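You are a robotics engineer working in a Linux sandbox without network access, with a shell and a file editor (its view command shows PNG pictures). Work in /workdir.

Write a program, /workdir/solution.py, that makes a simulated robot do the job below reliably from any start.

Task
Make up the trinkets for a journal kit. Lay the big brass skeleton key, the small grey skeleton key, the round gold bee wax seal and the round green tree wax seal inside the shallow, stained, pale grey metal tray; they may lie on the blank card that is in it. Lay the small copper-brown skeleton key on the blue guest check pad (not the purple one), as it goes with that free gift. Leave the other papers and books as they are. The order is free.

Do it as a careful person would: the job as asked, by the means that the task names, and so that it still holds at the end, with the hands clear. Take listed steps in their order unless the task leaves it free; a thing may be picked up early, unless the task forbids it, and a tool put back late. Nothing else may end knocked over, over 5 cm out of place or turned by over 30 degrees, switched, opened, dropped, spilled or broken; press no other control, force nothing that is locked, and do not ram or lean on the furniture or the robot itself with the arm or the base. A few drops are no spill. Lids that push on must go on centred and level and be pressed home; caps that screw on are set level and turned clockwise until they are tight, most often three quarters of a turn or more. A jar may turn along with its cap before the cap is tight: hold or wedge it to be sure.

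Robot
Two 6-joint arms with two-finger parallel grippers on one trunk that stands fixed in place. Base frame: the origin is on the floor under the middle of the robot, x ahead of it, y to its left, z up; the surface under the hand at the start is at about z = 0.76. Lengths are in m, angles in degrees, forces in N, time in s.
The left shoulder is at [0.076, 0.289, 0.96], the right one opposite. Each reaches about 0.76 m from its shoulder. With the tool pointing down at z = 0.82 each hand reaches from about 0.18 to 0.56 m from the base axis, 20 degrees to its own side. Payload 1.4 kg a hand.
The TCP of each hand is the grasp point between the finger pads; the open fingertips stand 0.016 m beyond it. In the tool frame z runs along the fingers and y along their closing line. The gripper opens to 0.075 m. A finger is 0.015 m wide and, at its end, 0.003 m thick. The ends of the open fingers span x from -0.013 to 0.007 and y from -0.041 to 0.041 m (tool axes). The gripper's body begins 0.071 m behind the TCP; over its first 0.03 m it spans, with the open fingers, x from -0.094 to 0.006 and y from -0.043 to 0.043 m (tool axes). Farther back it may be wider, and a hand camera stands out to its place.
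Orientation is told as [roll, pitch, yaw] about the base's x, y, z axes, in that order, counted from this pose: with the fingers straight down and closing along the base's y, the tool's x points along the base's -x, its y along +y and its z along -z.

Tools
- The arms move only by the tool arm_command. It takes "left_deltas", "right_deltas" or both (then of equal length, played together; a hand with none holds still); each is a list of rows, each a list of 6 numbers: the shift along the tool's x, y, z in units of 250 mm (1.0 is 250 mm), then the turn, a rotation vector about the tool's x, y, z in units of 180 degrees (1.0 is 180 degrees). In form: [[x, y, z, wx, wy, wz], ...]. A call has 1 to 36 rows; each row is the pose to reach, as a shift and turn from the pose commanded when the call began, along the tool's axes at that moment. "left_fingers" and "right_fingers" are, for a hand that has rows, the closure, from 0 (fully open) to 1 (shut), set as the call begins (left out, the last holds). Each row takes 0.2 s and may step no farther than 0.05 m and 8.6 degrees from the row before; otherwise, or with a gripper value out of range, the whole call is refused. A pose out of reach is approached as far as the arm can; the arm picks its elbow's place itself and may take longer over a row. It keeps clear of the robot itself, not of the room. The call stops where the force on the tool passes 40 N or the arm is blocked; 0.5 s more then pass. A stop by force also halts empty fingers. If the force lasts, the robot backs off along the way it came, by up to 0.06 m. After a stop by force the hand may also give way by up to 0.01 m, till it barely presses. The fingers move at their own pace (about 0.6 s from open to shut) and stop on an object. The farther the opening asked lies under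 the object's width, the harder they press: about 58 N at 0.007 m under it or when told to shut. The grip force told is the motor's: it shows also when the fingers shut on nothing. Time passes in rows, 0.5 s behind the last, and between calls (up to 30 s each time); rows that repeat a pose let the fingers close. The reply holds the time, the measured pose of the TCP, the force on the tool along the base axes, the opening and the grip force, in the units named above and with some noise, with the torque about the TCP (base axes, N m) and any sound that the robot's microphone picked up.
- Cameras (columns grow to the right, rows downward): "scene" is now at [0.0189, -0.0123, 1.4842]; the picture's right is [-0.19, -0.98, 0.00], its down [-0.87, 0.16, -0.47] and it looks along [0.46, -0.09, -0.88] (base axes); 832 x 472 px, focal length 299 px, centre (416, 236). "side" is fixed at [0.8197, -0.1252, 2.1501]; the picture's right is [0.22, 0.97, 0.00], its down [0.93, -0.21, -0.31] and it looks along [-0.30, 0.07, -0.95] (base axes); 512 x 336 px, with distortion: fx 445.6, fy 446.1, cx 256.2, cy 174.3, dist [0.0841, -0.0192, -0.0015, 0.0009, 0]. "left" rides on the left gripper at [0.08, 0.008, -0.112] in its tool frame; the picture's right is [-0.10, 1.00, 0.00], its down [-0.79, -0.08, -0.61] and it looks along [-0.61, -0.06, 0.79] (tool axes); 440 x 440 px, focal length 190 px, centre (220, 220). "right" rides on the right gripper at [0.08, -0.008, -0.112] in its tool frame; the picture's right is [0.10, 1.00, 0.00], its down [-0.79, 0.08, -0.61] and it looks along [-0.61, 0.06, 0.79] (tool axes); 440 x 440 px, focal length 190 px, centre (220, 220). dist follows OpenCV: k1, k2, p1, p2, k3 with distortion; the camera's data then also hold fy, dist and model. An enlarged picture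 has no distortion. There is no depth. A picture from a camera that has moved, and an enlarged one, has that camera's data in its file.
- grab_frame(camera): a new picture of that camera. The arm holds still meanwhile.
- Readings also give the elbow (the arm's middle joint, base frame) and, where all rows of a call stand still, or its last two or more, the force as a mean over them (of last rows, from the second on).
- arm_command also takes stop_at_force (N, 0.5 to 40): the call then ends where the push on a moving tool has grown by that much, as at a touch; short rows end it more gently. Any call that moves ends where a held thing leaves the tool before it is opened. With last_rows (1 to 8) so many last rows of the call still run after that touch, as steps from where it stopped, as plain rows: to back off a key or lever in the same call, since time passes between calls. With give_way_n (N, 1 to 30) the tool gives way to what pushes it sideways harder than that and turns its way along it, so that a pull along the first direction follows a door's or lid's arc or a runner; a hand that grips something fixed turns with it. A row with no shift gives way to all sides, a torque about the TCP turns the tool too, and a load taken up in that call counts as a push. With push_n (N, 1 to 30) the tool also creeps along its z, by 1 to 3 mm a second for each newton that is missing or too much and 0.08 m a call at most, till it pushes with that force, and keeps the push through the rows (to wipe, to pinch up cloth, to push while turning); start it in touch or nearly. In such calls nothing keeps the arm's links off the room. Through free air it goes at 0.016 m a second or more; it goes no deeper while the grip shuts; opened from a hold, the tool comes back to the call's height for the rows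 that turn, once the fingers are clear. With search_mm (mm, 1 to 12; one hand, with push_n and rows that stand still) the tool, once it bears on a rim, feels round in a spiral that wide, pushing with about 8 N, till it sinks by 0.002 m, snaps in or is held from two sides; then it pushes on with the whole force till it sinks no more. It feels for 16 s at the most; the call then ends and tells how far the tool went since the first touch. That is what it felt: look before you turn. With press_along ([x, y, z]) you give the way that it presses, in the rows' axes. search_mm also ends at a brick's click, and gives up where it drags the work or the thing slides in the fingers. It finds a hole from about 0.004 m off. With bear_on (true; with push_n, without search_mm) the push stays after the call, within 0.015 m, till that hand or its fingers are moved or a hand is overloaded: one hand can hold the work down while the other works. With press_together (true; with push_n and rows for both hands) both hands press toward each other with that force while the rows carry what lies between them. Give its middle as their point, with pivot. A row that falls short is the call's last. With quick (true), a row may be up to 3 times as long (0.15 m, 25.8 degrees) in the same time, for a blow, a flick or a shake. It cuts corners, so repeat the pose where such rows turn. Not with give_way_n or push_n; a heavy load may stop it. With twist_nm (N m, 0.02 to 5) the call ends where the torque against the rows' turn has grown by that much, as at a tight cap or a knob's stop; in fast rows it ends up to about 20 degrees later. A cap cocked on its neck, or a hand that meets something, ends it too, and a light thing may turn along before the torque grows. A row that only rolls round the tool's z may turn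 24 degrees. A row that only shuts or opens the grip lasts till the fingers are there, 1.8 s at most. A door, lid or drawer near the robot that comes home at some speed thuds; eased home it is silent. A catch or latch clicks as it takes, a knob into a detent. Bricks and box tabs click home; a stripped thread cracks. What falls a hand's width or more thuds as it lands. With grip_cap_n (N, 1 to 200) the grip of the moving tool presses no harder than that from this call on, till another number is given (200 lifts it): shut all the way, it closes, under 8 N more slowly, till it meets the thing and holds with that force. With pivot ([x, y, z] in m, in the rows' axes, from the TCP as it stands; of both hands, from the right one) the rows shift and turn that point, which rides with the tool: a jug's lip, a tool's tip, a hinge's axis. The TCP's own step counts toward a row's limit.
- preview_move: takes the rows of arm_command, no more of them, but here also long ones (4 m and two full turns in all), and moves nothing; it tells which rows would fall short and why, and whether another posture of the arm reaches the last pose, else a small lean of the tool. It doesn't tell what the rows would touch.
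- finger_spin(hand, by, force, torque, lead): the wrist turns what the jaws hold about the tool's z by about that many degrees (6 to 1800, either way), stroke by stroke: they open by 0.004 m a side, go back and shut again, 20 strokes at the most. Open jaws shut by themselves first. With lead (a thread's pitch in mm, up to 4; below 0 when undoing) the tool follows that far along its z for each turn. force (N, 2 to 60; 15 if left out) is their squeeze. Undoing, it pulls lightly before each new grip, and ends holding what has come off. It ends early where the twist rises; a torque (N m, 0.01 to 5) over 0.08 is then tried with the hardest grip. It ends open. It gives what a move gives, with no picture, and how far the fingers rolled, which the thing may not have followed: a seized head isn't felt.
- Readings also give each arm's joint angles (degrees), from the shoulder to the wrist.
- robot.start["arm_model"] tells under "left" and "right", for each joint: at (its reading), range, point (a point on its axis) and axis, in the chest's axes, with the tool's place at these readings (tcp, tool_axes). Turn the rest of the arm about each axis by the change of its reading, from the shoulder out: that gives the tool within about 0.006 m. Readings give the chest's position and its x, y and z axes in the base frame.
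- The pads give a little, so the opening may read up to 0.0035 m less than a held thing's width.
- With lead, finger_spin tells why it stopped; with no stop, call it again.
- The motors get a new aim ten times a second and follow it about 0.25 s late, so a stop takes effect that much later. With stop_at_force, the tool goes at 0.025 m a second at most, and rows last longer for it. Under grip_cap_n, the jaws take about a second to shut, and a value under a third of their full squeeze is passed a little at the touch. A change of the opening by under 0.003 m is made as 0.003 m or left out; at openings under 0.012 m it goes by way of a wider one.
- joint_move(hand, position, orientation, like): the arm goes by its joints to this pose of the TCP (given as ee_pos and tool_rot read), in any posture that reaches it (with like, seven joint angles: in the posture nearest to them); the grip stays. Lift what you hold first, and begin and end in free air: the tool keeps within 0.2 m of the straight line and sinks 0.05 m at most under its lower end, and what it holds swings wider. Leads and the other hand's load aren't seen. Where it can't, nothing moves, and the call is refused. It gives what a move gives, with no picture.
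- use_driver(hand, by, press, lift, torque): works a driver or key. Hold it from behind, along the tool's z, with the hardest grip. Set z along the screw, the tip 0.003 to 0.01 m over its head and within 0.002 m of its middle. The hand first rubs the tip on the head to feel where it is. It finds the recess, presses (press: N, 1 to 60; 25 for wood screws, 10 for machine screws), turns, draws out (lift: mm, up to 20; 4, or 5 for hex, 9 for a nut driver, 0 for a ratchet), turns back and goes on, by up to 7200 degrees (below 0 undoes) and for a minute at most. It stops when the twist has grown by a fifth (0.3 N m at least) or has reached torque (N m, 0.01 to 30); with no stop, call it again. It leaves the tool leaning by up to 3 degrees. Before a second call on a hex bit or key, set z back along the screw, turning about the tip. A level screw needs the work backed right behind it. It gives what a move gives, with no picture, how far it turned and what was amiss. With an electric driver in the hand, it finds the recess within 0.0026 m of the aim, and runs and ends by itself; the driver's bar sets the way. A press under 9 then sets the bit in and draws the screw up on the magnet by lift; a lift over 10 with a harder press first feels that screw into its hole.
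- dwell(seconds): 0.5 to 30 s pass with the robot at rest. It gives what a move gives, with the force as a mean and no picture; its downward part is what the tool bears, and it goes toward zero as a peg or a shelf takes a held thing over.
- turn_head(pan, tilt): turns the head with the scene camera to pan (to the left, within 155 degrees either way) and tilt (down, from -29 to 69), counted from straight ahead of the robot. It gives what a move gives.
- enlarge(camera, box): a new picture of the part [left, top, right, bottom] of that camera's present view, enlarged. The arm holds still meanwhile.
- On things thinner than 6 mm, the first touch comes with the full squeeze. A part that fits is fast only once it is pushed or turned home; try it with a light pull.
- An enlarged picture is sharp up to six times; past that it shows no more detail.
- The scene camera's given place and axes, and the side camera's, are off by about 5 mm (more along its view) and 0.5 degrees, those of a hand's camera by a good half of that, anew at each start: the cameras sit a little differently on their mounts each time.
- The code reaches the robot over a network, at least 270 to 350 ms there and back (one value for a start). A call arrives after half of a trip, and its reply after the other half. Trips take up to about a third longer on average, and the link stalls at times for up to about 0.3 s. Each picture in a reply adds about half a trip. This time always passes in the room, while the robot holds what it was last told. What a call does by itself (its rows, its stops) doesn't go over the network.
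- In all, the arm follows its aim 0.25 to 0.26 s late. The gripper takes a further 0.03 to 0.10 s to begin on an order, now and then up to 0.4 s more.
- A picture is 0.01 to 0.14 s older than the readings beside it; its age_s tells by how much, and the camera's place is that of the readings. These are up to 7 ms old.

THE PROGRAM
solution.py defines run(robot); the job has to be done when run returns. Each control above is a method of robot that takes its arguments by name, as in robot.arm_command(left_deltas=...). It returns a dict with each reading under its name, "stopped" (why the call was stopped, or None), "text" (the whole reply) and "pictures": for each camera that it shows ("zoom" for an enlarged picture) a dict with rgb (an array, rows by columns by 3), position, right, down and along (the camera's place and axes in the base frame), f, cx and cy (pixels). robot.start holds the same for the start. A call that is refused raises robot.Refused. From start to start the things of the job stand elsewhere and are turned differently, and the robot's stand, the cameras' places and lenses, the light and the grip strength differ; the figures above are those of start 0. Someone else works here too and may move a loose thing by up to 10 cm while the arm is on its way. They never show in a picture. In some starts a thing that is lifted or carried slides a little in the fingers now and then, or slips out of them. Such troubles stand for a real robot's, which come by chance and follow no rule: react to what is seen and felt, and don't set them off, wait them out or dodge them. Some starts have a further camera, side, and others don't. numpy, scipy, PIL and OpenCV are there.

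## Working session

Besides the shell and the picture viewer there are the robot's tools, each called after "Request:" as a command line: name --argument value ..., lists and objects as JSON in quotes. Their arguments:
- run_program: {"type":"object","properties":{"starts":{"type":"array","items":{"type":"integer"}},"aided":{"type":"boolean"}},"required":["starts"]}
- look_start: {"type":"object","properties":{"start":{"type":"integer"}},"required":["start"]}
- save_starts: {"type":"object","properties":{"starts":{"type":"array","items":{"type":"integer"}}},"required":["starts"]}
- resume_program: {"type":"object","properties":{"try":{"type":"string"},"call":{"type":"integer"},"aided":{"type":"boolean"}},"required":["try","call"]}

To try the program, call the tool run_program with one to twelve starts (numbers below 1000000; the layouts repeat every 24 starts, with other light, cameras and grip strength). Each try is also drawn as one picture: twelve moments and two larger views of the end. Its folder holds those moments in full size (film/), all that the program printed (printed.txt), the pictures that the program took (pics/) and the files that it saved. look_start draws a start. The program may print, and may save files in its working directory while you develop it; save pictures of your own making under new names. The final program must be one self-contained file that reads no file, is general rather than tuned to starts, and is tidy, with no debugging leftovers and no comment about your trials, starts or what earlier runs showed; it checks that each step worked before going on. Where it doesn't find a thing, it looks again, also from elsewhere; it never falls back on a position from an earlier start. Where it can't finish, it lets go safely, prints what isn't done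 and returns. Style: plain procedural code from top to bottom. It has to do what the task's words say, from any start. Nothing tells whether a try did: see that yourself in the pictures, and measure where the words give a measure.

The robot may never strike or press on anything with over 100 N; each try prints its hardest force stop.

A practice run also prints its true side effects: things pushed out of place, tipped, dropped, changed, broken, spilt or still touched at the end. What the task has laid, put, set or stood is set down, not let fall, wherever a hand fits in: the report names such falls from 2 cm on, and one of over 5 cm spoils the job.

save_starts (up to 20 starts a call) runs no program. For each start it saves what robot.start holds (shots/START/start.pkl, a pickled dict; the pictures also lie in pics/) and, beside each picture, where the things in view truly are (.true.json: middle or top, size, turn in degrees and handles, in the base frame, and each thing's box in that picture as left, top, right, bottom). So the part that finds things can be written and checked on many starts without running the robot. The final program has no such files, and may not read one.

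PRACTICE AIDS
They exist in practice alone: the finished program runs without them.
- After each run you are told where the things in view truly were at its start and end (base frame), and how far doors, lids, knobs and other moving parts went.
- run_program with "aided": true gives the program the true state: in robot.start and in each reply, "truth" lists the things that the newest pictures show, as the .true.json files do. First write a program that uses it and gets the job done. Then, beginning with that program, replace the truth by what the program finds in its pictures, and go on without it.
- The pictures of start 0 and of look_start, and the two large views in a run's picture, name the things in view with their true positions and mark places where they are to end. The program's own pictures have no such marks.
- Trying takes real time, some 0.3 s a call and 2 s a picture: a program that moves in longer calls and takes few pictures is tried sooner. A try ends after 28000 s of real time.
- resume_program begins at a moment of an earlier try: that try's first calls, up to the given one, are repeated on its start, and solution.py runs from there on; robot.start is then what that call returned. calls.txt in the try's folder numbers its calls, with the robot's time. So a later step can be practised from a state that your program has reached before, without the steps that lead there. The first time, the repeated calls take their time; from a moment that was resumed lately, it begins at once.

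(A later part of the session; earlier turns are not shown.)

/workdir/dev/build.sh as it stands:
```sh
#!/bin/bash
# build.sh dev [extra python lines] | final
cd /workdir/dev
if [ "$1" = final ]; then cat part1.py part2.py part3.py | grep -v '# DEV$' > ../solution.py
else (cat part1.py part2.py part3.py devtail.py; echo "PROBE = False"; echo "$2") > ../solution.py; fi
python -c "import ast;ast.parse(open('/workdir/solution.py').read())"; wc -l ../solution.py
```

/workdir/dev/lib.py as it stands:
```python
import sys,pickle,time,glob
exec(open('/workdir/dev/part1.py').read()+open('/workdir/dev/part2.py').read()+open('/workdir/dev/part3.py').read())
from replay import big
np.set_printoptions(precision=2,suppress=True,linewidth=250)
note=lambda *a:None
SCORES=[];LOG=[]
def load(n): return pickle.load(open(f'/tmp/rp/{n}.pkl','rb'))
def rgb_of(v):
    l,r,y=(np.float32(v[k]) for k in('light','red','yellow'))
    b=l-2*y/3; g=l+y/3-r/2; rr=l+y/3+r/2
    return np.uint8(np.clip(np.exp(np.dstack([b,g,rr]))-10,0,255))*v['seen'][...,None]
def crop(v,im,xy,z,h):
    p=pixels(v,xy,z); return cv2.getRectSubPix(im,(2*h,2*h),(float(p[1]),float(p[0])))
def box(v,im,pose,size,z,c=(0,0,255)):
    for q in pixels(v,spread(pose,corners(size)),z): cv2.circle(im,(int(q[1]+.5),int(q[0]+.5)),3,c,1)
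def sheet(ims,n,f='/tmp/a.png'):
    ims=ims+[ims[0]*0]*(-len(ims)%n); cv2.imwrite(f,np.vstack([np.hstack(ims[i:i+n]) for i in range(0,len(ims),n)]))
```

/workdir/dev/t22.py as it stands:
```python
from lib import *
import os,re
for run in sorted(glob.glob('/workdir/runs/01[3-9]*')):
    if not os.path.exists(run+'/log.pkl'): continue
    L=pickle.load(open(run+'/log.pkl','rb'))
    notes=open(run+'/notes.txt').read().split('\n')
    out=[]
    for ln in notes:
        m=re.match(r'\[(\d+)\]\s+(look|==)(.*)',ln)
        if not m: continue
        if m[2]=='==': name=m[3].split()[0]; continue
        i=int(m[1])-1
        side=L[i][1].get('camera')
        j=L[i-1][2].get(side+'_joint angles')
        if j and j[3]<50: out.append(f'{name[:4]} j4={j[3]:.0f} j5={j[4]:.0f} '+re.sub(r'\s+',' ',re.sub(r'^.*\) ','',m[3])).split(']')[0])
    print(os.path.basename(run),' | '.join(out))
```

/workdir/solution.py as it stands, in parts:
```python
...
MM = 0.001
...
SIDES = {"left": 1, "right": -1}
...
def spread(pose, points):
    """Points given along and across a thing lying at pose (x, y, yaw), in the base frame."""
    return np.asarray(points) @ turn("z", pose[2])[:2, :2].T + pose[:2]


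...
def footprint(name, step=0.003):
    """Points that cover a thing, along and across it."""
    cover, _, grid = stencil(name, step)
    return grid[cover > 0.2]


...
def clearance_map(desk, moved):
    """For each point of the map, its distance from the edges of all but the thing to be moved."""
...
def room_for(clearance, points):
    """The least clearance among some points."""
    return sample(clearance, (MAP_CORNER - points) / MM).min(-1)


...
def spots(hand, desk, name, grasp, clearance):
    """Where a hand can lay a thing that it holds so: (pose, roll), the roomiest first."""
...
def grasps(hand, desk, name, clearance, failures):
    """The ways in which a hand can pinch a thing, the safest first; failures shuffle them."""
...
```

Request:
resume_program --try "019_start12016" --call 103 --aided true

```text
start 12016: the program ran to its end; ended at 195 s after 8 calls; force stops 0; side effects: wax seal green is still touched; picture: runs/027_start12016/film.png
truly, at the start (base frame, m): brass skeleton key middle [0.451, 0.343, 0.765], turned 90.0 degrees; dyeing tray top [0.312, -0.086, 0.762], turned -174.0 degrees; bee wax seal middle [0.324, 0.303, 0.762], turned -29.0 degrees; tree wax seal middle [0.33, 0.22, 0.762], turned 1.0 degrees; small skeleton key middle [0.455, -0.235, 0.763], turned -32.0 degrees; small skeleton key middle [0.302, -0.246, 0.762], turned 49.0 degrees; guest check pad middle [0.63, -0.247, 0.771], turned -126.0 degrees; dyeing tray middle [0.312, -0.086, 0.767], turned -174.0 degrees; blank dyeing card middle [0.312, -0.086, 0.762], turned -171.0 degrees; top check of the blue pad middle [0.625, -0.244, 0.774], turned to -0.0 degrees (shut 0.0, open 170.0); sleigh envelope middle [0.604, -0.024, 0.765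], turned -113.0 degrees; top check of the purple pad middle [0.633, -0.243, 0.767], turned to -0.0 degrees (shut 0.0, open 170.0); guest check pad middle [0.638, -0.245, 0.764], turned -115.0 degrees; teddy bear envelope middle [0.643, -0.032, 0.765], turned -113.0 degrees; black album cover middle [0.576, -0.381, 0.771], turned to -0.0 degrees (shut 0.0, open 178.0); black album middle [0.576, -0.384, 0.766], turned 88.0 degrees
truly, at the end (base frame, m): brass skeleton key middle [0.321, -0.068, 0.768], turned -175.0 degrees; dyeing tray top [0.312, -0.086, 0.762], turned -174.0 degrees; bee wax seal middle [0.294, -0.124, 0.764], turned -26.0 degrees; tree wax seal middle [0.329, 0.216, 0.8], turned 1.0 degrees; small skeleton key middle [0.455, -0.235, 0.763], turned -32.0 degrees; small skeleton key middle [0.302, -0.246, 0.762], turned 49.0 degrees; guest check pad middle [0.63, -0.247, 0.771], turned -126.0 degrees; dyeing tray middle [0.312, -0.086, 0.767], turned -174.0 degrees; blank dyeing card middle [0.312, -0.086, 0.762], turned -171.0 degrees; manila tag card middle [0.624, 0.116, 0.767], turned -80.0 degrees; grey receipt card middle [0.624, 0.063, 0.768], turned -92.0 degrees; postage stamp middle [0.656, 0.091, 0.77], turned -125.0 degrees; postage stamp middle [0.671, 0.1, 0.77], turned -63.0 degrees; postage stamp middle [0.661, 0.068, 0.771], turned -111.0 degrees; vellum stamp envelope middle [0.673, 0.085, 0.771], turned -97.0 degrees; sleigh envelope middle [0.604, -0.024, 0.765], turned -113.0 degrees
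truly, parts that move: top check of the blue pad turns from 0 (shut) to 170 (open) degrees: -0 at the start, -0 to -0 on the way, -0 at the end; top check of the purple pad turns from 0 (shut) to 170 (open) degrees: -0 at the start, -0 to -0 on the way, -0 at the end; black album cover turns from 0 (shut) to 178 (open) degrees: -0 at the start, -0 to -0 on the way, -0 at the end
[0.3689, -0.122, 0.8043] [3.1, 2.9, 45.9] [48.0, 79.0, 0.0, 17.6, 86.3, 86.9, 93.8] [[0.364, -0.131, 0.789]] [[0.321, -0.068, 0.768]] None
[0.3641, -0.0996, 0.8057] [3.0, 3.2, 41.9] [46.7, 66.6, 0.0, 42.3, 74.3, 86.9, 88.5] [[0.356, -0.109, 0.788]] [[0.321, -0.068, 0.768]] None
[0.3312, 0.2179, 0.8149] [-2.2, 3.5, -14.3] [15.4, 26.0, 0.0, 112.9, 44.6, 87.7, 1.0] [[0.329, 0.216, 0.8]] [[0.321, -0.068, 0.768]] None
```

```bash
cd /workdir/dev; cat > t24.py <<'E'
from lib import *
import copy,os
from multiprocessing import Pool
def one(run):
    L=pickle.load(open(f'{run}/log.pkl','rb')); G={}; exec(open(f'{run}/solution.py').read(),G)
    class R:
        start=L[0][2]; Refused=RuntimeError; i=0
        def __getattr__(s,n):
            def f(**k):
                R.i+=1; assert L[R.i][0]==n; return L[R.i][2]
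            return f
    ol=G['lay_down']; out=[]
    def ld(robot,hand,desk,name,grasp):
        if name=='copper key':
            cl=clearance_map(desk,name)
            new=spots(hand,desk,name,grasp,cl); old=G['spots'](hand,desk,name,grasp,cl)
            f=lambda S:(len(S),[(int(r),int(room_for(cl,spread(p,footprint(name)))*1000)) for p,r in S[:1]])
            out.append(f"{hand['side']} pad {desk['poses']['pad'][:2]} tw {Rotation.from_matrix(hand['twist']).as_rotvec(degrees=True).round(1)} sh {(hand['shift']*1000).round()} old {f(old)} new {f(new)}")
        return ol(robot,hand,desk,name,grasp)
    G['lay_down']=ld
    try: G['_run'](G['Spy'](R()))
    except AssertionError: out.append('diverged')
    return os.path.basename(run)+' '+' | '.join(out[:1])
runs=[r for r in sorted(glob.glob('/workdir/runs/01[3589]*')) if os.path.exists(r+'/log.pkl')]
cv2.setNumThreads(1)
with Pool(os.cpu_count()) as p:
    for s in p.imap(one,runs): print(s,flush=True)
E
nproc; timeout 570 python t24.py
```

```text
2
013_start10 right pad [ 0.6 -0.3] tw [ 1.8 -2.3 -0.6] sh [ 6.  4. -1.] old (26, [(24, 21)]) new (26, [(24, 21)])
013_start2 right pad [ 0.6 -0.2] tw [-0.4 -3.4  0.3] sh [ 1. 11.  0.] old (29, [(-8, 20)]) new (27, [(-8, 16)])
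013_start6 right pad [ 0.6 -0.3] tw [0.3 0.  2.2] sh [ 2. -1.  2.] old (27, [(24, 25)]) new (29, [(24, 25)])
013_start7 right pad [ 0.6 -0.2] tw [ 2.7 -1.  -2.1] sh [ 7. -6.  3.] old (27, [(24, 25)]) new (28, [(24, 25)])
013_start8 right pad [ 0.6 -0.2] tw [0.9 0.7 2.5] sh [2. 2. 1.] old (25, [(-8, 17)]) new (29, [(24, 25)])
013_start9 right pad [ 0.6 -0.3] tw [-0.2  0.3 -0.4] sh [-5. -0.  2.] old (57, [(8, 25)]) new (57, [(8, 25)])
015_start12000 right pad [ 0.6 -0.3] tw [2.1 1.8 1.2] sh [ 8. 17. -0.] old (26, [(24, 24)]) new (34, [(16, 24)])
015_start1201 right pad [ 0.6 -0.3] tw [-1.7 -2.2 -1.2] sh [-4. -6.  5.] old (55, [(8, 24)]) new (49, [(16, 30)])
```

```bash
cd /workdir/dev; pkill -f t24.py; cat > t25.py <<'E'
from lib import *
import copy,os
class Stop(Exception): pass
def first(run):
    L=pickle.load(open(f'{run}/log.pkl','rb')); G={}; exec(open(f'{run}/solution.py').read(),G)
    class R:
        start=L[0][2]; Refused=RuntimeError; i=0
        def __getattr__(s,n):
            def f(**k):
                R.i+=1; assert L[R.i][0]==n; return L[R.i][2]
            return f
    got=[]
    def tr(robot,hands,desk,name,failures): got.append((hands,desk)); raise Stop
    G['transfer']=tr
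    try: G['_run'](G['Spy'](R()))
    except Stop: pass
    return got[0]
seen=set()
for run in sorted(glob.glob('/workdir/runs/01[3589]*'))[::-1]:
    lay=int(run.split('start')[1])%24
    if lay in seen or not os.path.exists(run+'/log.pkl'): continue
    seen.add(lay)
    hands,desk=first(run); name='copper key'; cl=clearance_map(desk,name)
    out=[]
    for tw,sh in (((0,0,0),(0,0,0)),((-2,-4.5,0),(-12,8,0)),((-3,-5.5,0),(-15,12,0))):
        res=[]
        for hand in sorted(hands.values(), key=lambda hand: -SIDES[hand["side"]] * desk["poses"][name][1])[:1]:
            hand['twist']=Rotation.from_rotvec(tw,degrees=True).as_matrix(); hand['shift']=np.array(sh)*MM
            for g in grasps(hand,desk,name,cl,0)[:10]:
                S=spots(hand,desk,name,g,cl)
                if S: res.append((hand['side'][0],g['pitch'],len(S),S[0][1],int(room_for(cl,spread(S[0][0],footprint(name)))*1000))); break
        out.append(res)
    print(lay,(desk['poses']['pad'][:2]*1000).round(),out,flush=True)
E
timeout 570 python t25.py
```

```text
15 [ 634. -247.] [[('r', 0, 27, 24, 24)], [('r', 0, 16, -16, 16)], [('r', 0, 13, -16, 15)]]
14 [ 633. -258.] [[('r', 0, 27, 24, 24)], [('r', 0, 17, 24, 20)], [('r', 0, 15, -16, 17)]]
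13 [ 626. -238.] [[('r', 0, 28, 24, 24)], [('r', 0, 18, 24, 21)], [('r', 0, 16, 24, 20)]]
12 [ 643. -247.] [[('r', 0, 23, 24, 25)], [('r', 0, 13, -24, 16)], [('r', 0, 11, -24, 16)]]
10 [ 632. -311.] [[('r', 0, 26, 24, 21)], [('r', 0, 15, 24, 18)], [('r', 0, 13, -16, 14)]]
8 [ 633. -249.] [[('r', 0, 26, -8, 17)], [('r', 0, 17, -16, 17)], [('r', 0, 14, -16, 17)]]
7 [ 625. -244.] [[('r', 0, 31, 24, 26)], [('r', 0, 19, 24, 21)], [('r', 0, 17, 24, 20)]]
4 [ 593. -196.] [[('r', 0, 45, 16, 30)], [('r', 0, 32, 24, 25)], [('r', 0, 30, 24, 25)]]
2 [ 626. -240.] [[('r', 0, 29, -8, 19)], [('r', 0, 19, -16, 19)], [('r', 0, 17, -16, 15)]]
16 [ 620. -240.] [[('r', 0, 30, 24, 25)], [('r', 0, 20, 24, 22)], [('r', 0, 18, 24, 22)]]
17 [ 567. -243.] [[('r', 0, 72, 8, 30)], [('r', 0, 45, 16, 30)], [('r', 0, 43, 16, 24)]]
9 [ 587. -304.] [[('r', 0, 54, 16, 25)], [('r', 0, 32, 24, 25)], [('r', 0, 28, 24, 25)]]
1 [ 577. -247.] [[('r', 0, 59, 8, 25)], [('r', 0, 40, 16, 25)], [('r', 0, 36, 16, 25)]]
6 [ 639. -286.] [[('r', 0, 27, 24, 25)], [('r', 0, 15, 24, 15)], [('r', 0, 14, 24, 17)]]
5 [ 633. -237.] [[('r', 0, 25, 24, 25)], [('r', 0, 17, 24, 20)], [('r', 0, 14, -16, 16)]]
3 [ 631. -201.] [[('r', 0, 25, 24, 25)], [('r', 0, 16, -16, 20)], [('r', 0, 15, -24, 20)]]
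0 [ 629. -282.] [[('r', 0, 29, 24, 24)], [('r', 0, 18, 24, 20)], [('r', 0, 17, 24, 20)]]
```

```bash
cd /workdir/dev; ./build.sh dev; cat digest.sh
```

```text
1114 ../solution.py
#!/bin/bash
for d in "$@"; do echo "--- $d"; grep -E "==|DROP|shut|STOP|not |moved|grasp|SHIFT|missing \['|DRAW|drawn|tilted|Error|FAILED" $d/notes.txt | sed -e "s/'//g" -e 's/STOPPED.*held thing left.*/SLIP/' -e 's/STOPPED.*as was asked.*/fs/' -e 's/{yaw: \([^,]*\), along: \([^,]*\), pitch: \([^,]*\), opening: \([^,]*\), room: \([^}]*\)}/\1,\2,\3 r\5/' -e 's/\(shut [0-9.]*\) .*/\1/' -e 's/TEST DROP.*back/DROP/' -e 's/done \[[^]]*\]//' -e 's/survey missing/miss/' -e 's/look FAILED/lf/' | cut -c1-100 | awk '{if($2=="==")printf "\n"; else $1=""; printf "%s|",$0}' | sed -e 's/  */ /g' -e 's/\.0\([, ]\)/\1/g'; echo; done
```

Request:
run_program --starts '[12016,41,7206]'

```text
start 12016: the program ran to its end; ended at 299 s after 178 calls; force stops 0; side effects: none; picture: runs/028_start12016/film.png
truly, at the start (base frame, m): brass skeleton key middle [0.451, 0.343, 0.765], turned 90.0 degrees; dyeing tray top [0.312, -0.086, 0.762], turned -174.0 degrees; bee wax seal middle [0.324, 0.303, 0.762], turned -29.0 degrees; tree wax seal middle [0.33, 0.22, 0.762], turned 1.0 degrees; small skeleton key middle [0.455, -0.235, 0.763], turned -32.0 degrees; small skeleton key middle [0.302, -0.246, 0.762], turned 49.0 degrees; guest check pad middle [0.63, -0.247, 0.771], turned -126.0 degrees; dyeing tray middle [0.312, -0.086, 0.767], turned -174.0 degrees; blank dyeing card middle [0.312, -0.086, 0.762], turned -171.0 degrees; top check of the blue pad middle [0.625, -0.244, 0.774], turned to -0.0 degrees (shut 0.0, open 170.0); sleigh envelope middle [0.604, -0.024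, 0.765], turned -113.0 degrees; top check of the purple pad middle [0.633, -0.243, 0.767], turned to -0.0 degrees (shut 0.0, open 170.0); guest check pad middle [0.638, -0.245, 0.764], turned -115.0 degrees; teddy bear envelope middle [0.643, -0.032, 0.765], turned -113.0 degrees; black album cover middle [0.576, -0.381, 0.771], turned to -0.0 degrees (shut 0.0, open 178.0); black album middle [0.576, -0.384, 0.766], turned 88.0 degrees
truly, at the end (base frame, m): brass skeleton key middle [0.321, -0.065, 0.768], turned 10.0 degrees; dyeing tray top [0.312, -0.086, 0.762], turned -174.0 degrees; bee wax seal middle [0.298, -0.131, 0.764], turned -8.0 degrees; tree wax seal middle [0.35, -0.129, 0.764], turned 31.0 degrees; small skeleton key middle [0.329, -0.092, 0.765], turned 9.0 degrees; small skeleton key middle [0.617, -0.231, 0.776], turned -41.0 degrees; guest check pad middle [0.63, -0.247, 0.771], turned -126.0 degrees
truly, parts that move: top check of the blue pad turns from 0 (shut) to 170 (open) degrees: -0 at the start, -0 to -0 on the way, -0 at the end; top check of the purple pad turns from 0 (shut) to 170 (open) degrees: -0 at the start, -0 to -0 on the way, -0 at the end; black album cover turns from 0 (shut) to 178 (open) degrees: -0 at the start, -0 to -0 on the way, -0 at the end; red diamond book cover turns from 0 (shut) to 178 (open) degrees: -0 at the start, -0 to -0 on the way, -0 at the end
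Done: both seals and two keys lie in the tray, and the copper key lies on the blue pad.
calls 179 cpu 60 attempts 5

start 41: the program ran to its end; ended at 289 s after 171 calls; force stops 0; side effects: none; picture: runs/028_start41/film.png
truly, at the start (base frame, m): brass skeleton key middle [0.318, 0.294, 0.765], turned 172.0 degrees; dyeing tray top [0.365, -0.001, 0.762], turned 88.0 degrees; bee wax seal middle [0.431, 0.189, 0.762], turned -152.0 degrees; tree wax seal middle [0.212, 0.141, 0.762], turned 40.0 degrees; small skeleton key middle [0.405, -0.248, 0.763], turned -176.0 degrees; small skeleton key middle [0.215, -0.271, 0.762], turned 11.0 degrees; guest check pad middle [0.58, -0.247, 0.771], turned -126.0 degrees; dyeing tray middle [0.365, -0.001, 0.767], turned 88.0 degrees; blank dyeing card middle [0.365, -0.001, 0.762], turned 91.0 degrees; top check of the blue pad middle [0.575, -0.244, 0.774], turned to -0.0 degrees (shut 0.0, open 170.0); top check of the purple pad middle [0.583, -0.243, 0.767], turned to -0.0 degrees (shut 0.0, open 170.0); guest check pad middle [0.588, -0.245, 0.764], turned -115.0 degrees; black album cover middle [0.526, -0.381, 0.771], turned to -0.0 degrees (shut 0.0, open 178.0); black album middle [0.526, -0.384, 0.766], turned 88.0 degrees; sleigh envelope middle [0.554, -0.024, 0.765], turned -113.0 degrees; teddy bear envelope middle [0.593, -0.032, 0.765], turned -113.0 degrees
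truly, at the end (base frame, m): brass skeleton key middle [0.349, 0.012, 0.768], turned 92.0 degrees; dyeing tray top [0.365, -0.001, 0.762], turned 88.0 degrees; bee wax seal middle [0.402, 0.064, 0.764], turned 178.0 degrees; tree wax seal middle [0.404, 0.013, 0.764], turned -17.0 degrees; small skeleton key middle [0.39, -0.092, 0.765], turned -176.0 degrees; small skeleton key middle [0.559, -0.232, 0.776], turned -49.0 degrees; guest check pad middle [0.58, -0.247, 0.771], turned -126.0 degrees
truly, parts that move: top check of the blue pad turns from 0 (shut) to 170 (open) degrees: -0 at the start, -0 to -0 on the way, -0 at the end; top check of the purple pad turns from 0 (shut) to 170 (open) degrees: -0 at the start, -0 to -0 on the way, -0 at the end; black album cover turns from 0 (shut) to 178 (open) degrees: -0 at the start, -0 to -0 on the way, -0 at the end; red diamond book cover turns from 0 (shut) to 178 (open) degrees: -0 at the start, -0 to -0 on the way, -0 at the end
Done: both seals and two keys lie in the tray, and the copper key lies on the blue pad.
calls 172 cpu 69 attempts 6

start 7206: the program ran to its end; ended at 313 s after 179 calls; force stops 0; side effects: none; picture: runs/028_start7206/film.png
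truly, at the start (base frame, m): brass skeleton key middle [0.464, 0.266, 0.765], turned 109.0 degrees; dyeing tray top [0.329, -0.09, 0.762], turned -21.0 degrees; bee wax seal middle [0.421, 0.143, 0.762], turned -38.0 degrees; tree wax seal middle [0.318, 0.288, 0.762], turned 171.0 degrees; small skeleton key middle [0.439, -0.354, 0.763], turned -130.0 degrees; small skeleton key middle [0.297, -0.269, 0.762], turned -41.0 degrees; guest check pad middle [0.63, -0.297, 0.771], turned -126.0 degrees; dyeing tray middle [0.329, -0.09, 0.767], turned -21.0 degrees; blank dyeing card middle [0.329, -0.09, 0.762], turned -18.0 degrees; top check of the blue pad middle [0.625, -0.294, 0.774], turned to -0.0 degrees (shut 0.0, open 170.0); sleigh envelope middle [0.604, -0.074, 0.765], turned -113.0 degrees; top check of the purple pad middle [0.633, -0.293, 0.767], turned to -0.0 degrees (shut 0.0, open 170.0); guest check pad middle [0.638, -0.295, 0.764], turned -115.0 degrees; black album cover middle [0.576, -0.431, 0.771], turned to -0.0 degrees (shut 0.0, open 178.0); black album middle [0.576, -0.434, 0.766], turned 88.0 degrees; teddy bear envelope middle [0.643, -0.082, 0.765], turned -113.0 degrees
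truly, at the end (base frame, m): brass skeleton key middle [0.322, -0.064, 0.768], turned 161.0 degrees; dyeing tray top [0.329, -0.09, 0.762], turned -21.0 degrees; bee wax seal middle [0.276, -0.104, 0.764], turned -47.0 degrees; tree wax seal middle [0.315, -0.124, 0.764], turned 150.0 degrees; small skeleton key middle [0.404, -0.15, 0.765], turned -109.0 degrees; small skeleton key middle [0.617, -0.284, 0.776], turned -51.0 degrees; guest check pad middle [0.631, -0.297, 0.771], turned -126.0 degrees
truly, parts that move: top check of the blue pad turns from 0 (shut) to 170 (open) degrees: -0 at the start, -0 to -0 on the way, -0 at the end; top check of the purple pad turns from 0 (shut) to 170 (open) degrees: -0 at the start, -0 to -0 on the way, -0 at the end; black album cover turns from 0 (shut) to 178 (open) degrees: -0 at the start, -0 to -0 on the way, -0 at the end; red diamond book cover turns from 0 (shut) to 178 (open) degrees: -0 at the start, -0 to -0 on the way, -0 at the end; cream floral journal cover turns from 0 (shut) to 178 (open) degrees: -0 at the start, -0 to -0 on the way, -0 at the end
Done: both seals and two keys lie in the tray, and the copper key lies on the blue pad.
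calls 180 cpu 56 attempts 6
```

```bash
cd /workdir/dev; sed -i 's/01\[3-9\]\*/028*/' t22.py; python t22.py; ./digest.sh ../runs/028_*; grep -h "spot" ../runs/028_*/notes.txt; python maps.py last 028_start12016 028_start41 028_start7206
```

```text
028_start12016 bee j4=45 j5=71 [-1.5 -3.3 -0.7 | tree j4=47 j5=64 [-1.2 -3.4 -0.7 | copp j4=47 j5=51 [-2.7 -1.6 3.3
028_start41 copp j4=46 j5=67 [ 0.5 -1.6 -2.4
028_start7206 bras j4=43 j5=75 [-1.3 3.4 -0.4 | bee j4=41 j5=73 [-0.7 3.4 -0.5 | tree j4=47 j5=61 [-1.5 3.3 -1.3 | copp j4=50 j5=48 [-1.7 -0.2 1.9
--- ../runs/028_start12016

[11] == brass key 0 [448. 355.6 89.6]| grasp 0,-0.003,0 r0.055| shut 0.0072|
[48] == bee seal 0 [317.8 315.9 0. ]| grasp 0,0,0 r0.035| shut 0.0313|
[81] == tree seal 0 [322.9 232.6 0. ]| grasp 345,0,0 r0.097| shut 0.0302|
[118] == grey key 0 [ 442.3 -225.8 328.5]| grasp 0,-0.002,0 r0.055| shut 0.0032|
[148] == copper key 0 [ 289.6 -237.9 48.8]| grasp 0,-0.001,0 r0.047| shut 0.0025| fs|
--- ../runs/028_start41

[11] == brass key 0 [310.7 288.2 172.1]| grasp 180,-0.003,0 r0.106| shut 0.0072|
[38] == bee seal 0 [419.4 185.1 -0. ]| grasp 345,0,0 r0.033| shut 0.0303|
[67] == tree seal 0 [204.3 138.1 0. ]| grasp 345,0,0 r0.051| tilted tree seal 0.0| tilted tree seal 0.0| not seen|
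[85] == tree seal 1 [290.6 179. -0. ]| grasp 330,0,0 r0.023| shut 0.0321| fs|
[113] == grey key 0 [ 396.6 -244.9 184.6]| grasp 180,-0.002,0 r0.057| shut 0.0033|
[142] == copper key 0 [ 207.7 -269.6 9.8]| grasp 0,-0.001,8 r0.139| shut 0.0024|
--- ../runs/028_start7206

[11] == brass key 0 [465.5 276.5 109.7]| grasp 180,-0.003,0 r0.078| tilted brass key 0.0| tilted brass key 0.0| not seen|
[22] == brass key 1 [515.8 352.6 101.8]| grasp 180,-0.003,0 r0.067| shut 0.0072| fs|
[55] == bee seal 0 [422.6 153.3 0. ]| grasp 345,0,0 r0.117| shut 0.0306| fs|
[88] == tree seal 0 [317.9 297.5 0. ]| grasp 0,0,0 r0.092| shut 0.0302| fs|
[121] == grey key 0 [ 446.9 -343.3 230.2]| grasp 180,-0.002,0 r0.037| shut 0.0032|
[149] == copper key 0 [ 300.5 -260.6 320. ]| grasp 0,-0.001,0 r0.057| shut 0.0025|
[28]  spot [12. 18.] 5 roll 0 swing -80
[63]  spot [-18. -42.] 15 roll 0 swing 20
[96]  spot [ 36. -42.] 25 roll -8 swing 30
[133]  spot [18. -6.] 3 roll 0 swing 40
[162]  spot [23.  -0.5] 176 roll 24 swing -90
[24]  spot [12. 18.] 4 roll 0 swing -80
[51]  spot [ 60. -36.] -118 roll 0 swing -30
[98]  spot [ 12. -36.] -148 roll 0 swing -60
[127]  spot [-90. -30.] 96 roll 0 swing 0
[156]  spot [23.  -0.5] 168 roll 16 swing -60
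[35]  spot [ 12. -18.] 2 roll 0 swing 60
[68]  spot [42. 36.] -170 roll 0 swing -10
[102]  spot [-6. 36.] 180 roll -16 swing -20
[133]  spot [-90.  30.] 91 roll 0 swing 20
[161]  spot [23.  -0.5] 165 roll 24 swing -10
```

View /tmp/a.png

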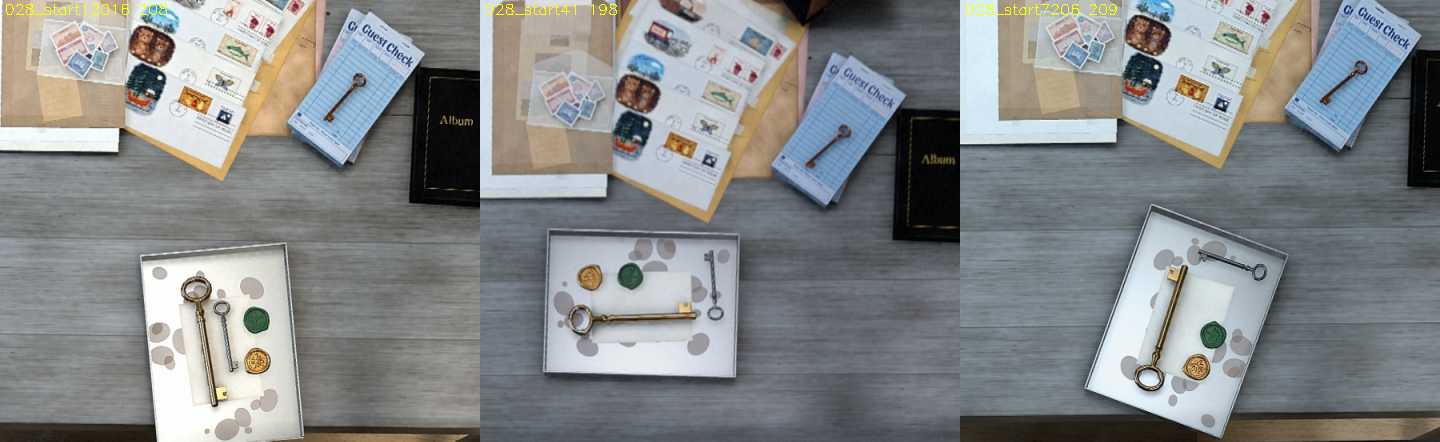

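```bash
cd /workdir/dev; ./build.sh final; cd ..; awk 'length>112{print FILENAME": "FNR": "length}' solution.py; grep -nE "DEV|note\(|SCORES|LOG|open\(|pickle|truth|start [0-9]" solution.py; python -m pyflakes solution.py 2>&1 | head; python - <<'E'
import ast,re
s=open('/workdir/solution.py').read(); t=ast.parse(s)
names=[n.name for n in t.body if isinstance(n,ast.FunctionDef)]+[x.id for n in t.body if isinstance(n,ast.Assign) for tg in n.targets for x in ast.walk(tg) if isinstance(x,ast.Name)]
print([n for n in names if len(re.findall(r'\b'+n+r'\b',s))<2])
E
grep -n "#" solution.py | grep -v -- "-----"; sed -n '/^def motor_pose/,/^def set_fingers/p' solution.py; cp solution.py dev/final_v2.py
```

```text
1054 ../solution.py
python3.13: No module named pyflakes
[]
23:NEAR_X = 0.205  # Nearer than this, the robot's stand hides the desk from the head.
25:# size: length and width; thick: height; neck: width where it is pinched.
33:BOW = 0.4  # From a key's middle to the middle of its bow, in key lengths.
34:# edge: height of the outline over the desk; floor: height of what things are laid on;
35:# clear: how much of each side has to stand out from what lies next to it.
41:CARD_SIZE = (0.127, 0.089)  # It lies in the middle of the tray.
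45:WRIST = (-0.0425, 0.0, -0.166)  # From the TCP, in the tool frame.
46:ARM_LENGTH = 0.516  # Upper arm and forearm together.
48:# A finger's cross-sections in the tool frame, from its end on: z, front x, back x, thickness.
51:# Heights of the fingertips over the desk or over what a thing lies on.
53:FINGER_ROOM = 0.004  # What the fingers keep from other things as they come down and close.
54:STAND_ROOM = 0.012  # What a hand keeps from the robot's stand, which overhangs the desk.
950:        move(robot, hand, tips + [*0.04 * way, 0.007], axes, step=0.005)  # The rise lightens the push.
997:    if holds(hand) and rise(robot, hand, height + 0.014):  # An arm sags as it draws back.
def motor_pose(hand, tips, axes):
    """The TCP and the tool's axes that the motors tell when the fingertips are truly at a pose."""
    return tips - tip_offset(axes) - hand["shift"], hand["twist"].T @ axes


def elbow_bend(hand, position, axes):
    """How far the elbow is from straight at poses of the TCP."""
    wrist = position + axes @ WRIST
    outward = np.radians(bearing(hand, wrist))
    lean = np.arctan2(axes[0, 2] * np.cos(outward) + axes[1, 2] * np.sin(outward), -axes[2, 2])
    x, y, z = np.moveaxis(wrist - hand["shoulder"], -1, 0)
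    span = np.hypot(np.hypot(x, y) - 0.02 - 0.071 * np.sin(lean), z + 0.071 * np.cos(lean))
    return 2 * np.degrees(np.arccos(np.minimum(span / ARM_LENGTH, 1)))


def in_reach(hand, tips, axes):
    """Whether these fingertip poses leave the elbow bent and the wrist within its range."""
    position, axes = motor_pose(hand, tips, axes)
    swivel = wrist_turn(hand, position + axes @ WRIST, axes)
    return (elbow_bend(hand, position, axes) > 28) & (np.abs(swivel) < 104)


def rows_to(hand, tips, axes, step=0.04):
    """Rows that take a hand straight to a pose on the map, and the tool's axes that they end on.

    The rows lie closer where the elbow has far to turn, as the hand would else dip on the way.
    """
    here, now = read_pose(hand)
    there, end = motor_pose(hand, tips, axes)
    start = hand["aim"]
    end = start @ now.T @ end
    swing = (bearing(hand, there) + wrist_turn(hand, there, end)
             - bearing(hand, here) - wrist_turn(hand, here, start))
    lean = Rotation.from_matrix(turn("z", -swing) @ end @ start.T)

    def pose_at(share):
        return here + share * (there - here), turn("z", share * swing) @ (lean ** share).as_matrix() @ start

    shares = np.linspace(0, 1, 21)
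    even = max(np.linalg.norm(there - here) / step, (abs(swing) + np.degrees(lean.magnitude())) / 8, 0.1) / 20
    bends = np.abs(np.diff([elbow_bend(hand, *pose_at(share)) for share in shares]))
    extra = np.maximum(bends / 6 - even, 0)
    extra *= np.clip((34 - 20 * even) / (extra.sum() + 1e-6), 0, 1)
    counts = np.append(0, np.cumsum(even + extra))
    rows = []
    for count in np.linspace(0, counts[-1], min(int(counts[-1]) + 2, 36))[1:]:
        position, axes = pose_at(np.interp(count, counts, shares))
        spin = Rotation.from_matrix(start.T @ axes).as_rotvec(degrees=True)
        rows.append(np.append((position - here) @ start / 0.25, spin / 180).tolist())
    return rows, end


def command(robot, hand, rows, opening=None, **options):
    """Play rows on one hand; whether they ran to their end."""
    side = hand["side"]
    if opening is not None:
        options[side + "_fingers"] = float(np.clip(1 - opening / FULL_OPENING, 0, 1))
    hand["reply"] = robot.arm_command(**{side + "_deltas": rows}, **options)
    if angle_of(hand["aim"] @ read_pose(hand)[1].T) > 4:
        hand["aim"] = read_pose(hand)[1]
    return not hand["reply"]["stopped"] and "would meet the robot's body" not in hand["reply"]["text"]


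def set_fingers(robot, hand, opening):
```

Request:
run_program --starts '[18,19,20,21,22,23]'

```text
start 18: the program ran to its end; ended at 259 s after 147 calls; force stops 0; side effects: none; picture: runs/029_start18/film.png
truly, at the start (base frame, m): brass skeleton key middle [0.453, 0.323, 0.765], turned 17.0 degrees; dyeing tray top [0.386, 0.062, 0.762], turned -175.0 degrees; bee wax seal middle [0.34, 0.221, 0.762], turned -125.0 degrees; tree wax seal middle [0.237, 0.19, 0.762], turned -56.0 degrees; small skeleton key middle [0.472, -0.232, 0.763], turned 14.0 degrees; small skeleton key middle [0.268, -0.272, 0.762], turned 55.0 degrees; guest check pad middle [0.63, -0.247, 0.771], turned -126.0 degrees; dyeing tray middle [0.386, 0.062, 0.767], turned -175.0 degrees; blank dyeing card middle [0.386, 0.062, 0.762], turned -172.0 degrees; sleigh envelope middle [0.604, -0.024, 0.765], turned -113.0 degrees; top check of the blue pad middle [0.625, -0.244, 0.774], turned to -0.0 degrees (shut 0.0, open 170.0); top check of the purple pad middle [0.633, -0.243, 0.767], turned to -0.0 degrees (shut 0.0, open 170.0); guest check pad middle [0.638, -0.245, 0.764], turned -115.0 degrees; teddy bear envelope middle [0.643, -0.032, 0.765], turned -113.0 degrees; black album cover middle [0.576, -0.381, 0.771], turned to -0.0 degrees (shut 0.0, open 178.0); grey receipt card middle [0.624, 0.063, 0.768], turned -92.0 degrees
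truly, at the end (base frame, m): brass skeleton key middle [0.396, 0.081, 0.768], turned 8.0 degrees; dyeing tray top [0.386, 0.062, 0.762], turned -175.0 degrees; bee wax seal middle [0.417, 0.031, 0.764], turned -105.0 degrees; tree wax seal middle [0.367, 0.015, 0.764], turned -56.0 degrees; small skeleton key middle [0.296, 0.025, 0.765], turned 105.0 degrees; small skeleton key middle [0.619, -0.236, 0.776], turned -53.0 degrees; guest check pad middle [0.63, -0.247, 0.771], turned -126.0 degrees
truly, parts that move: top check of the blue pad turns from 0 (shut) to 170 (open) degrees: -0 at the start, -0 to -0 on the way, -0 at the end; top check of the purple pad turns from 0 (shut) to 170 (open) degrees: -0 at the start, -0 to -0 on the way, -0 at the end; black album cover turns from 0 (shut) to 178 (open) degrees: -0 at the start, -0 to -0 on the way, -0 at the end; red diamond book cover turns from 0 (shut) to 178 (open) degrees: -0 at the start, -0 to -0 on the way, -0 at the end
Done: both seals and two keys lie in the tray, and the copper key lies on the blue pad.

start 19: the program ran to its end; ended at 307 s after 185 calls; force stops 0; side effects: none; picture: runs/029_start19/film.png
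truly, at the start (base frame, m): brass skeleton key middle [0.441, 0.397, 0.765], turned 143.0 degrees; dyeing tray top [0.332, 0.066, 0.762], turned 177.0 degrees; bee wax seal middle [0.28, 0.272, 0.762], turned -49.0 degrees; tree wax seal middle [0.386, 0.275, 0.762], turned 152.0 degrees; small skeleton key middle [0.362, -0.271, 0.763], turned 23.0 degrees; small skeleton key middle [0.339, -0.17, 0.762], turned 97.0 degrees; guest check pad middle [0.63, -0.197, 0.771], turned -126.0 degrees; dyeing tray middle [0.332, 0.066, 0.767], turned 177.0 degrees; blank dyeing card middle [0.332, 0.066, 0.762], turned -180.0 degrees; sleigh envelope middle [0.604, 0.026, 0.765], turned -113.0 degrees; manila tag card middle [0.624, 0.166, 0.767], turned -80.0 degrees; grey receipt card middle [0.624, 0.113, 0.768], turned -92.0 degrees; teddy bear envelope middle [0.643, 0.018, 0.765], turned -113.0 degrees; top check of the blue pad middle [0.625, -0.194, 0.774], turned to -0.0 degrees (shut 0.0, open 170.0); top check of the purple pad middle [0.633, -0.193, 0.767], turned to -0.0 degrees (shut 0.0, open 170.0); postage stamp middle [0.656, 0.141, 0.77], turned -125.0 degrees
truly, at the end (base frame, m): brass skeleton key middle [0.346, 0.084, 0.768], turned 178.0 degrees; dyeing tray top [0.332, 0.066, 0.762], turned 177.0 degrees; bee wax seal middle [0.361, 0.026, 0.764], turned -39.0 degrees; tree wax seal middle [0.306, 0.025, 0.764], turned 152.0 degrees; small skeleton key middle [0.243, 0.045, 0.765], turned 93.0 degrees; small skeleton key middle [0.605, -0.182, 0.776], turned 118.0 degrees; guest check pad middle [0.631, -0.197, 0.771], turned -126.0 degrees
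truly, parts that move: top check of the blue pad turns from 0 (shut) to 170 (open) degrees: -0 at the start, -0 to -0 on the way, -0 at the end; top check of the purple pad turns from 0 (shut) to 170 (open) degrees: -0 at the start, -0 to -0 on the way, -0 at the end; black album cover turns from 0 (shut) to 178 (open) degrees: -0 at the start, -0 to -0 on the way, -0 at the end; red diamond book cover turns from 0 (shut) to 178 (open) degrees: -0 at the start, -0 to -0 on the way, -0 at the end
Done: both seals and two keys lie in the tray, and the copper key lies on the blue pad.

start 20: the program ran to its end; ended at 282 s after 167 calls; force stops 0; side effects: none; picture: runs/029_start20/film.png
truly, at the start (base frame, m): brass skeleton key middle [0.477, 0.324, 0.765], turned 74.0 degrees; dyeing tray top [0.378, -0.013, 0.762], turned -169.0 degrees; bee wax seal middle [0.333, 0.169, 0.762], turned 27.0 degrees; tree wax seal middle [0.332, 0.222, 0.762], turned 24.0 degrees; small skeleton key middle [0.426, -0.266, 0.763], turned 19.0 degrees; small skeleton key middle [0.264, -0.276, 0.762], turned 132.0 degrees; guest check pad middle [0.63, -0.247, 0.771], turned -126.0 degrees; dyeing tray middle [0.378, -0.013, 0.767], turned -169.0 degrees; blank dyeing card middle [0.378, -0.013, 0.762], turned -166.0 degrees; sleigh envelope middle [0.604, -0.024, 0.765], turned -113.0 degrees; top check of the blue pad middle [0.625, -0.244, 0.774], turned to -0.0 degrees (shut 0.0, open 170.0); top check of the purple pad middle [0.633, -0.243, 0.767], turned to -0.0 degrees (shut 0.0, open 170.0); teddy bear envelope middle [0.643, -0.032, 0.765], turned -113.0 degrees; guest check pad middle [0.638, -0.245, 0.764], turned -115.0 degrees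; black album cover middle [0.576, -0.381, 0.771], turned to -0.0 degrees (shut 0.0, open 178.0); grey receipt card middle [0.624, 0.063, 0.768], turned -92.0 degrees
truly, at the end (base frame, m): brass skeleton key middle [0.388, 0.008, 0.768], turned 15.0 degrees; dyeing tray top [0.378, -0.013, 0.762], turned -169.0 degrees; bee wax seal middle [0.368, -0.057, 0.764], turned 87.0 degrees; tree wax seal middle [0.301, -0.068, 0.764], turned 62.0 degrees; small skeleton key middle [0.41, -0.026, 0.765], turned 0.0 degrees; small skeleton key middle [0.612, -0.231, 0.776], turned 123.0 degrees; guest check pad middle [0.63, -0.247, 0.771], turned -126.0 degrees
truly, parts that move: top check of the blue pad turns from 0 (shut) to 170 (open) degrees: -0 at the start, -0 to -0 on the way, -0 at the end; top check of the purple pad turns from 0 (shut) to 170 (open) degrees: -0 at the start, -0 to -0 on the way, -0 at the end; black album cover turns from 0 (shut) to 178 (open) degrees: -0 at the start, -0 to -0 on the way, -0 at the end; red diamond book cover turns from 0 (shut) to 178 (open) degrees: -0 at the start, -0 to -0 on the way, -0 at the end
Done: both seals and two keys lie in the tray, and the copper key lies on the blue pad.

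start 21: the program ran to its end; ended at 298 s after 163 calls; force stops 0; side effects: none; picture: runs/029_start21/film.png
truly, at the start (base frame, m): brass skeleton key middle [0.438, 0.338, 0.765], turned 116.0 degrees; dyeing tray top [0.318, -0.057, 0.762], turned 1.0 degrees; bee wax seal middle [0.355, 0.132, 0.762], turned -57.0 degrees; tree wax seal middle [0.3, 0.239, 0.762], turned 40.0 degrees; small skeleton key middle [0.391, -0.216, 0.763], turned 134.0 degrees; small skeleton key middle [0.391, -0.332, 0.762], turned 56.0 degrees; guest check pad middle [0.63, -0.247, 0.771], turned -126.0 degrees; dyeing tray middle [0.318, -0.057, 0.767], turned 1.0 degrees; blank dyeing card middle [0.318, -0.057, 0.762], turned 4.0 degrees; manila tag card middle [0.624, 0.116, 0.767], turned -80.0 degrees; grey receipt card middle [0.624, 0.063, 0.768], turned -92.0 degrees; sleigh envelope middle [0.604, -0.024, 0.765], turned -113.0 degrees; postage stamp middle [0.656, 0.091, 0.77], turned -125.0 degrees; postage stamp middle [0.661, 0.068, 0.771], turned -111.0 degrees; vellum stamp envelope middle [0.673, 0.085, 0.771], turned -97.0 degrees; postage stamp middle [0.671, 0.1, 0.77], turned -63.0 degrees
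truly, at the end (base frame, m): brass skeleton key middle [0.325, -0.038, 0.768], turned 176.0 degrees; dyeing tray top [0.318, -0.057, 0.762], turned 1.0 degrees; bee wax seal middle [0.297, -0.092, 0.764], turned -25.0 degrees; tree wax seal middle [0.351, -0.098, 0.764], turned 58.0 degrees; small skeleton key middle [0.384, 0.01, 0.765], turned 174.0 degrees; small skeleton key middle [0.623, -0.237, 0.776], turned -42.0 degrees; guest check pad middle [0.63, -0.247, 0.771], turned -126.0 degrees
truly, parts that move: top check of the blue pad turns from 0 (shut) to 170 (open) degrees: -0 at the start, -0 to -0 on the way, -0 at the end; red diamond book cover turns from 0 (shut) to 178 (open) degrees: -0 at the start, -0 to -0 on the way, -0 at the end; top check of the purple pad turns from 0 (shut) to 170 (open) degrees: -0 at the start, -0 to -0 on the way, -0 at the end; black album cover turns from 0 (shut) to 178 (open) degrees: -0 at the start, -0 to -0 on the way, -0 at the end
Done: both seals and two keys lie in the tray, and the copper key lies on the blue pad.

start 22: the program ran to its end; ended at 269 s after 156 calls; force stops 0; side effects: none; picture: runs/029_start22/film.png
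truly, at the start (base frame, m): brass skeleton key middle [0.447, 0.292, 0.765], turned 91.0 degrees; dyeing tray top [0.353, 0.026, 0.762], turned -171.0 degrees; bee wax seal middle [0.321, 0.176, 0.762], turned -87.0 degrees; tree wax seal middle [0.354, 0.319, 0.762], turned -11.0 degrees; small skeleton key middle [0.328, -0.222, 0.763], turned 76.0 degrees; small skeleton key middle [0.318, -0.324, 0.762], turned 123.0 degrees; guest check pad middle [0.63, -0.247, 0.771], turned -126.0 degrees; dyeing tray middle [0.353, 0.026, 0.767], turned -171.0 degrees; blank dyeing card middle [0.353, 0.026, 0.762], turned -168.0 degrees; sleigh envelope middle [0.604, -0.024, 0.765], turned -113.0 degrees; top check of the blue pad middle [0.625, -0.244, 0.774], turned to -0.0 degrees (shut 0.0, open 170.0); top check of the purple pad middle [0.633, -0.243, 0.767], turned to -0.0 degrees (shut 0.0, open 170.0); guest check pad middle [0.638, -0.245, 0.764], turned -115.0 degrees; teddy bear envelope middle [0.643, -0.032, 0.765], turned -113.0 degrees; black album cover middle [0.576, -0.381, 0.771], turned to -0.0 degrees (shut 0.0, open 178.0); black album middle [0.576, -0.384, 0.766], turned 88.0 degrees
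truly, at the end (base frame, m): brass skeleton key middle [0.361, 0.047, 0.768], turned -169.0 degrees; dyeing tray top [0.353, 0.026, 0.762], turned -171.0 degrees; bee wax seal middle [0.395, -0.004, 0.764], turned -48.0 degrees; tree wax seal middle [0.34, -0.016, 0.764], turned -1.0 degrees; small skeleton key middle [0.267, -0.019, 0.765], turned 107.0 degrees; small skeleton key middle [0.622, -0.237, 0.776], turned 126.0 degrees; guest check pad middle [0.63, -0.245, 0.771], turned -127.0 degrees
truly, parts that move: top check of the blue pad turns from 0 (shut) to 170 (open) degrees: -0 at the start, -0 to -0 on the way, -0 at the end; top check of the purple pad turns from 0 (shut) to 170 (open) degrees: -0 at the start, -0 to -0 on the way, -0 at the end; black album cover turns from 0 (shut) to 178 (open) degrees: -0 at the start, -0 to -0 on the way, -0 at the end; red diamond book cover turns from 0 (shut) to 178 (open) degrees: -0 at the start, -0 to -0 on the way, -0 at the end
Done: both seals and two keys lie in the tray, and the copper key lies on the blue pad.

start 23: the program ran to its end; ended at 315 s after 180 calls; force stops 0; side effects: none; picture: runs/029_start23/film.png
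truly, at the start (base frame, m): brass skeleton key middle [0.384, 0.161, 0.765], turned 89.0 degrees; dyeing tray top [0.383, -0.049, 0.762], turned 6.0 degrees; bee wax seal middle [0.316, 0.114, 0.762], turned -55.0 degrees; tree wax seal middle [0.376, 0.278, 0.762], turned 112.0 degrees; small skeleton key middle [0.445, -0.317, 0.763], turned -116.0 degrees; small skeleton key middle [0.277, -0.206, 0.762], turned 69.0 degrees; guest check pad middle [0.63, -0.247, 0.771], turned -126.0 degrees; dyeing tray middle [0.383, -0.049, 0.767], turned 6.0 degrees; blank dyeing card middle [0.383, -0.049, 0.762], turned 9.0 degrees; manila tag card middle [0.624, 0.116, 0.767], turned -80.0 degrees; grey receipt card middle [0.624, 0.063, 0.768], turned -92.0 degrees; sleigh envelope middle [0.604, -0.024, 0.765], turned -113.0 degrees; postage stamp middle [0.656, 0.091, 0.77], turned -125.0 degrees; top check of the blue pad middle [0.625, -0.244, 0.774], turned to -0.0 degrees (shut 0.0, open 170.0); postage stamp middle [0.661, 0.068, 0.771], turned -111.0 degrees; top check of the purple pad middle [0.633, -0.243, 0.767], turned to -0.0 degrees (shut 0.0, open 170.0)
truly, at the end (base frame, m): brass skeleton key middle [0.393, -0.031, 0.768], turned -170.0 degrees; dyeing tray top [0.383, -0.049, 0.762], turned 6.0 degrees; bee wax seal middle [0.37, -0.094, 0.764], turned 1.0 degrees; tree wax seal middle [0.438, -0.086, 0.764], turned -158.0 degrees; small skeleton key middle [0.298, -0.092, 0.765], turned -75.0 degrees; small skeleton key middle [0.623, -0.236, 0.776], turned -40.0 degrees; guest check pad middle [0.63, -0.247, 0.771], turned -126.0 degrees
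truly, parts that move: top check of the blue pad turns from 0 (shut) to 170 (open) degrees: -0 at the start, -0 to -0 on the way, -0 at the end; top check of the purple pad turns from 0 (shut) to 170 (open) degrees: -0 at the start, -0 to -0 on the way, -0 at the end; red diamond book cover turns from 0 (shut) to 178 (open) degrees: -0 at the start, -0 to -0 on the way, -0 at the end; black album cover turns from 0 (shut) to 178 (open) degrees: -0 at the start, -0 to -0 on the way, -0 at the end
Done: both seals and two keys lie in the tray, and the copper key lies on the blue pad.
```

```bash
cd /workdir/dev; python maps.py last 029_start18 029_start19 029_start20 029_start21 029_start22 029_start23; for r in ../runs/029_*; do echo $r surveys $(grep -c turn_head $r/calls.txt) $(grep -ciE "stop|left the" $r/calls.txt); done
```

```text
../runs/029_start18 surveys 6 0
../runs/029_start19 surveys 7 0
../runs/029_start20 surveys 6 0
../runs/029_start21 surveys 7 0
../runs/029_start22 surveys 6 0
../runs/029_start23 surveys 7 0
```

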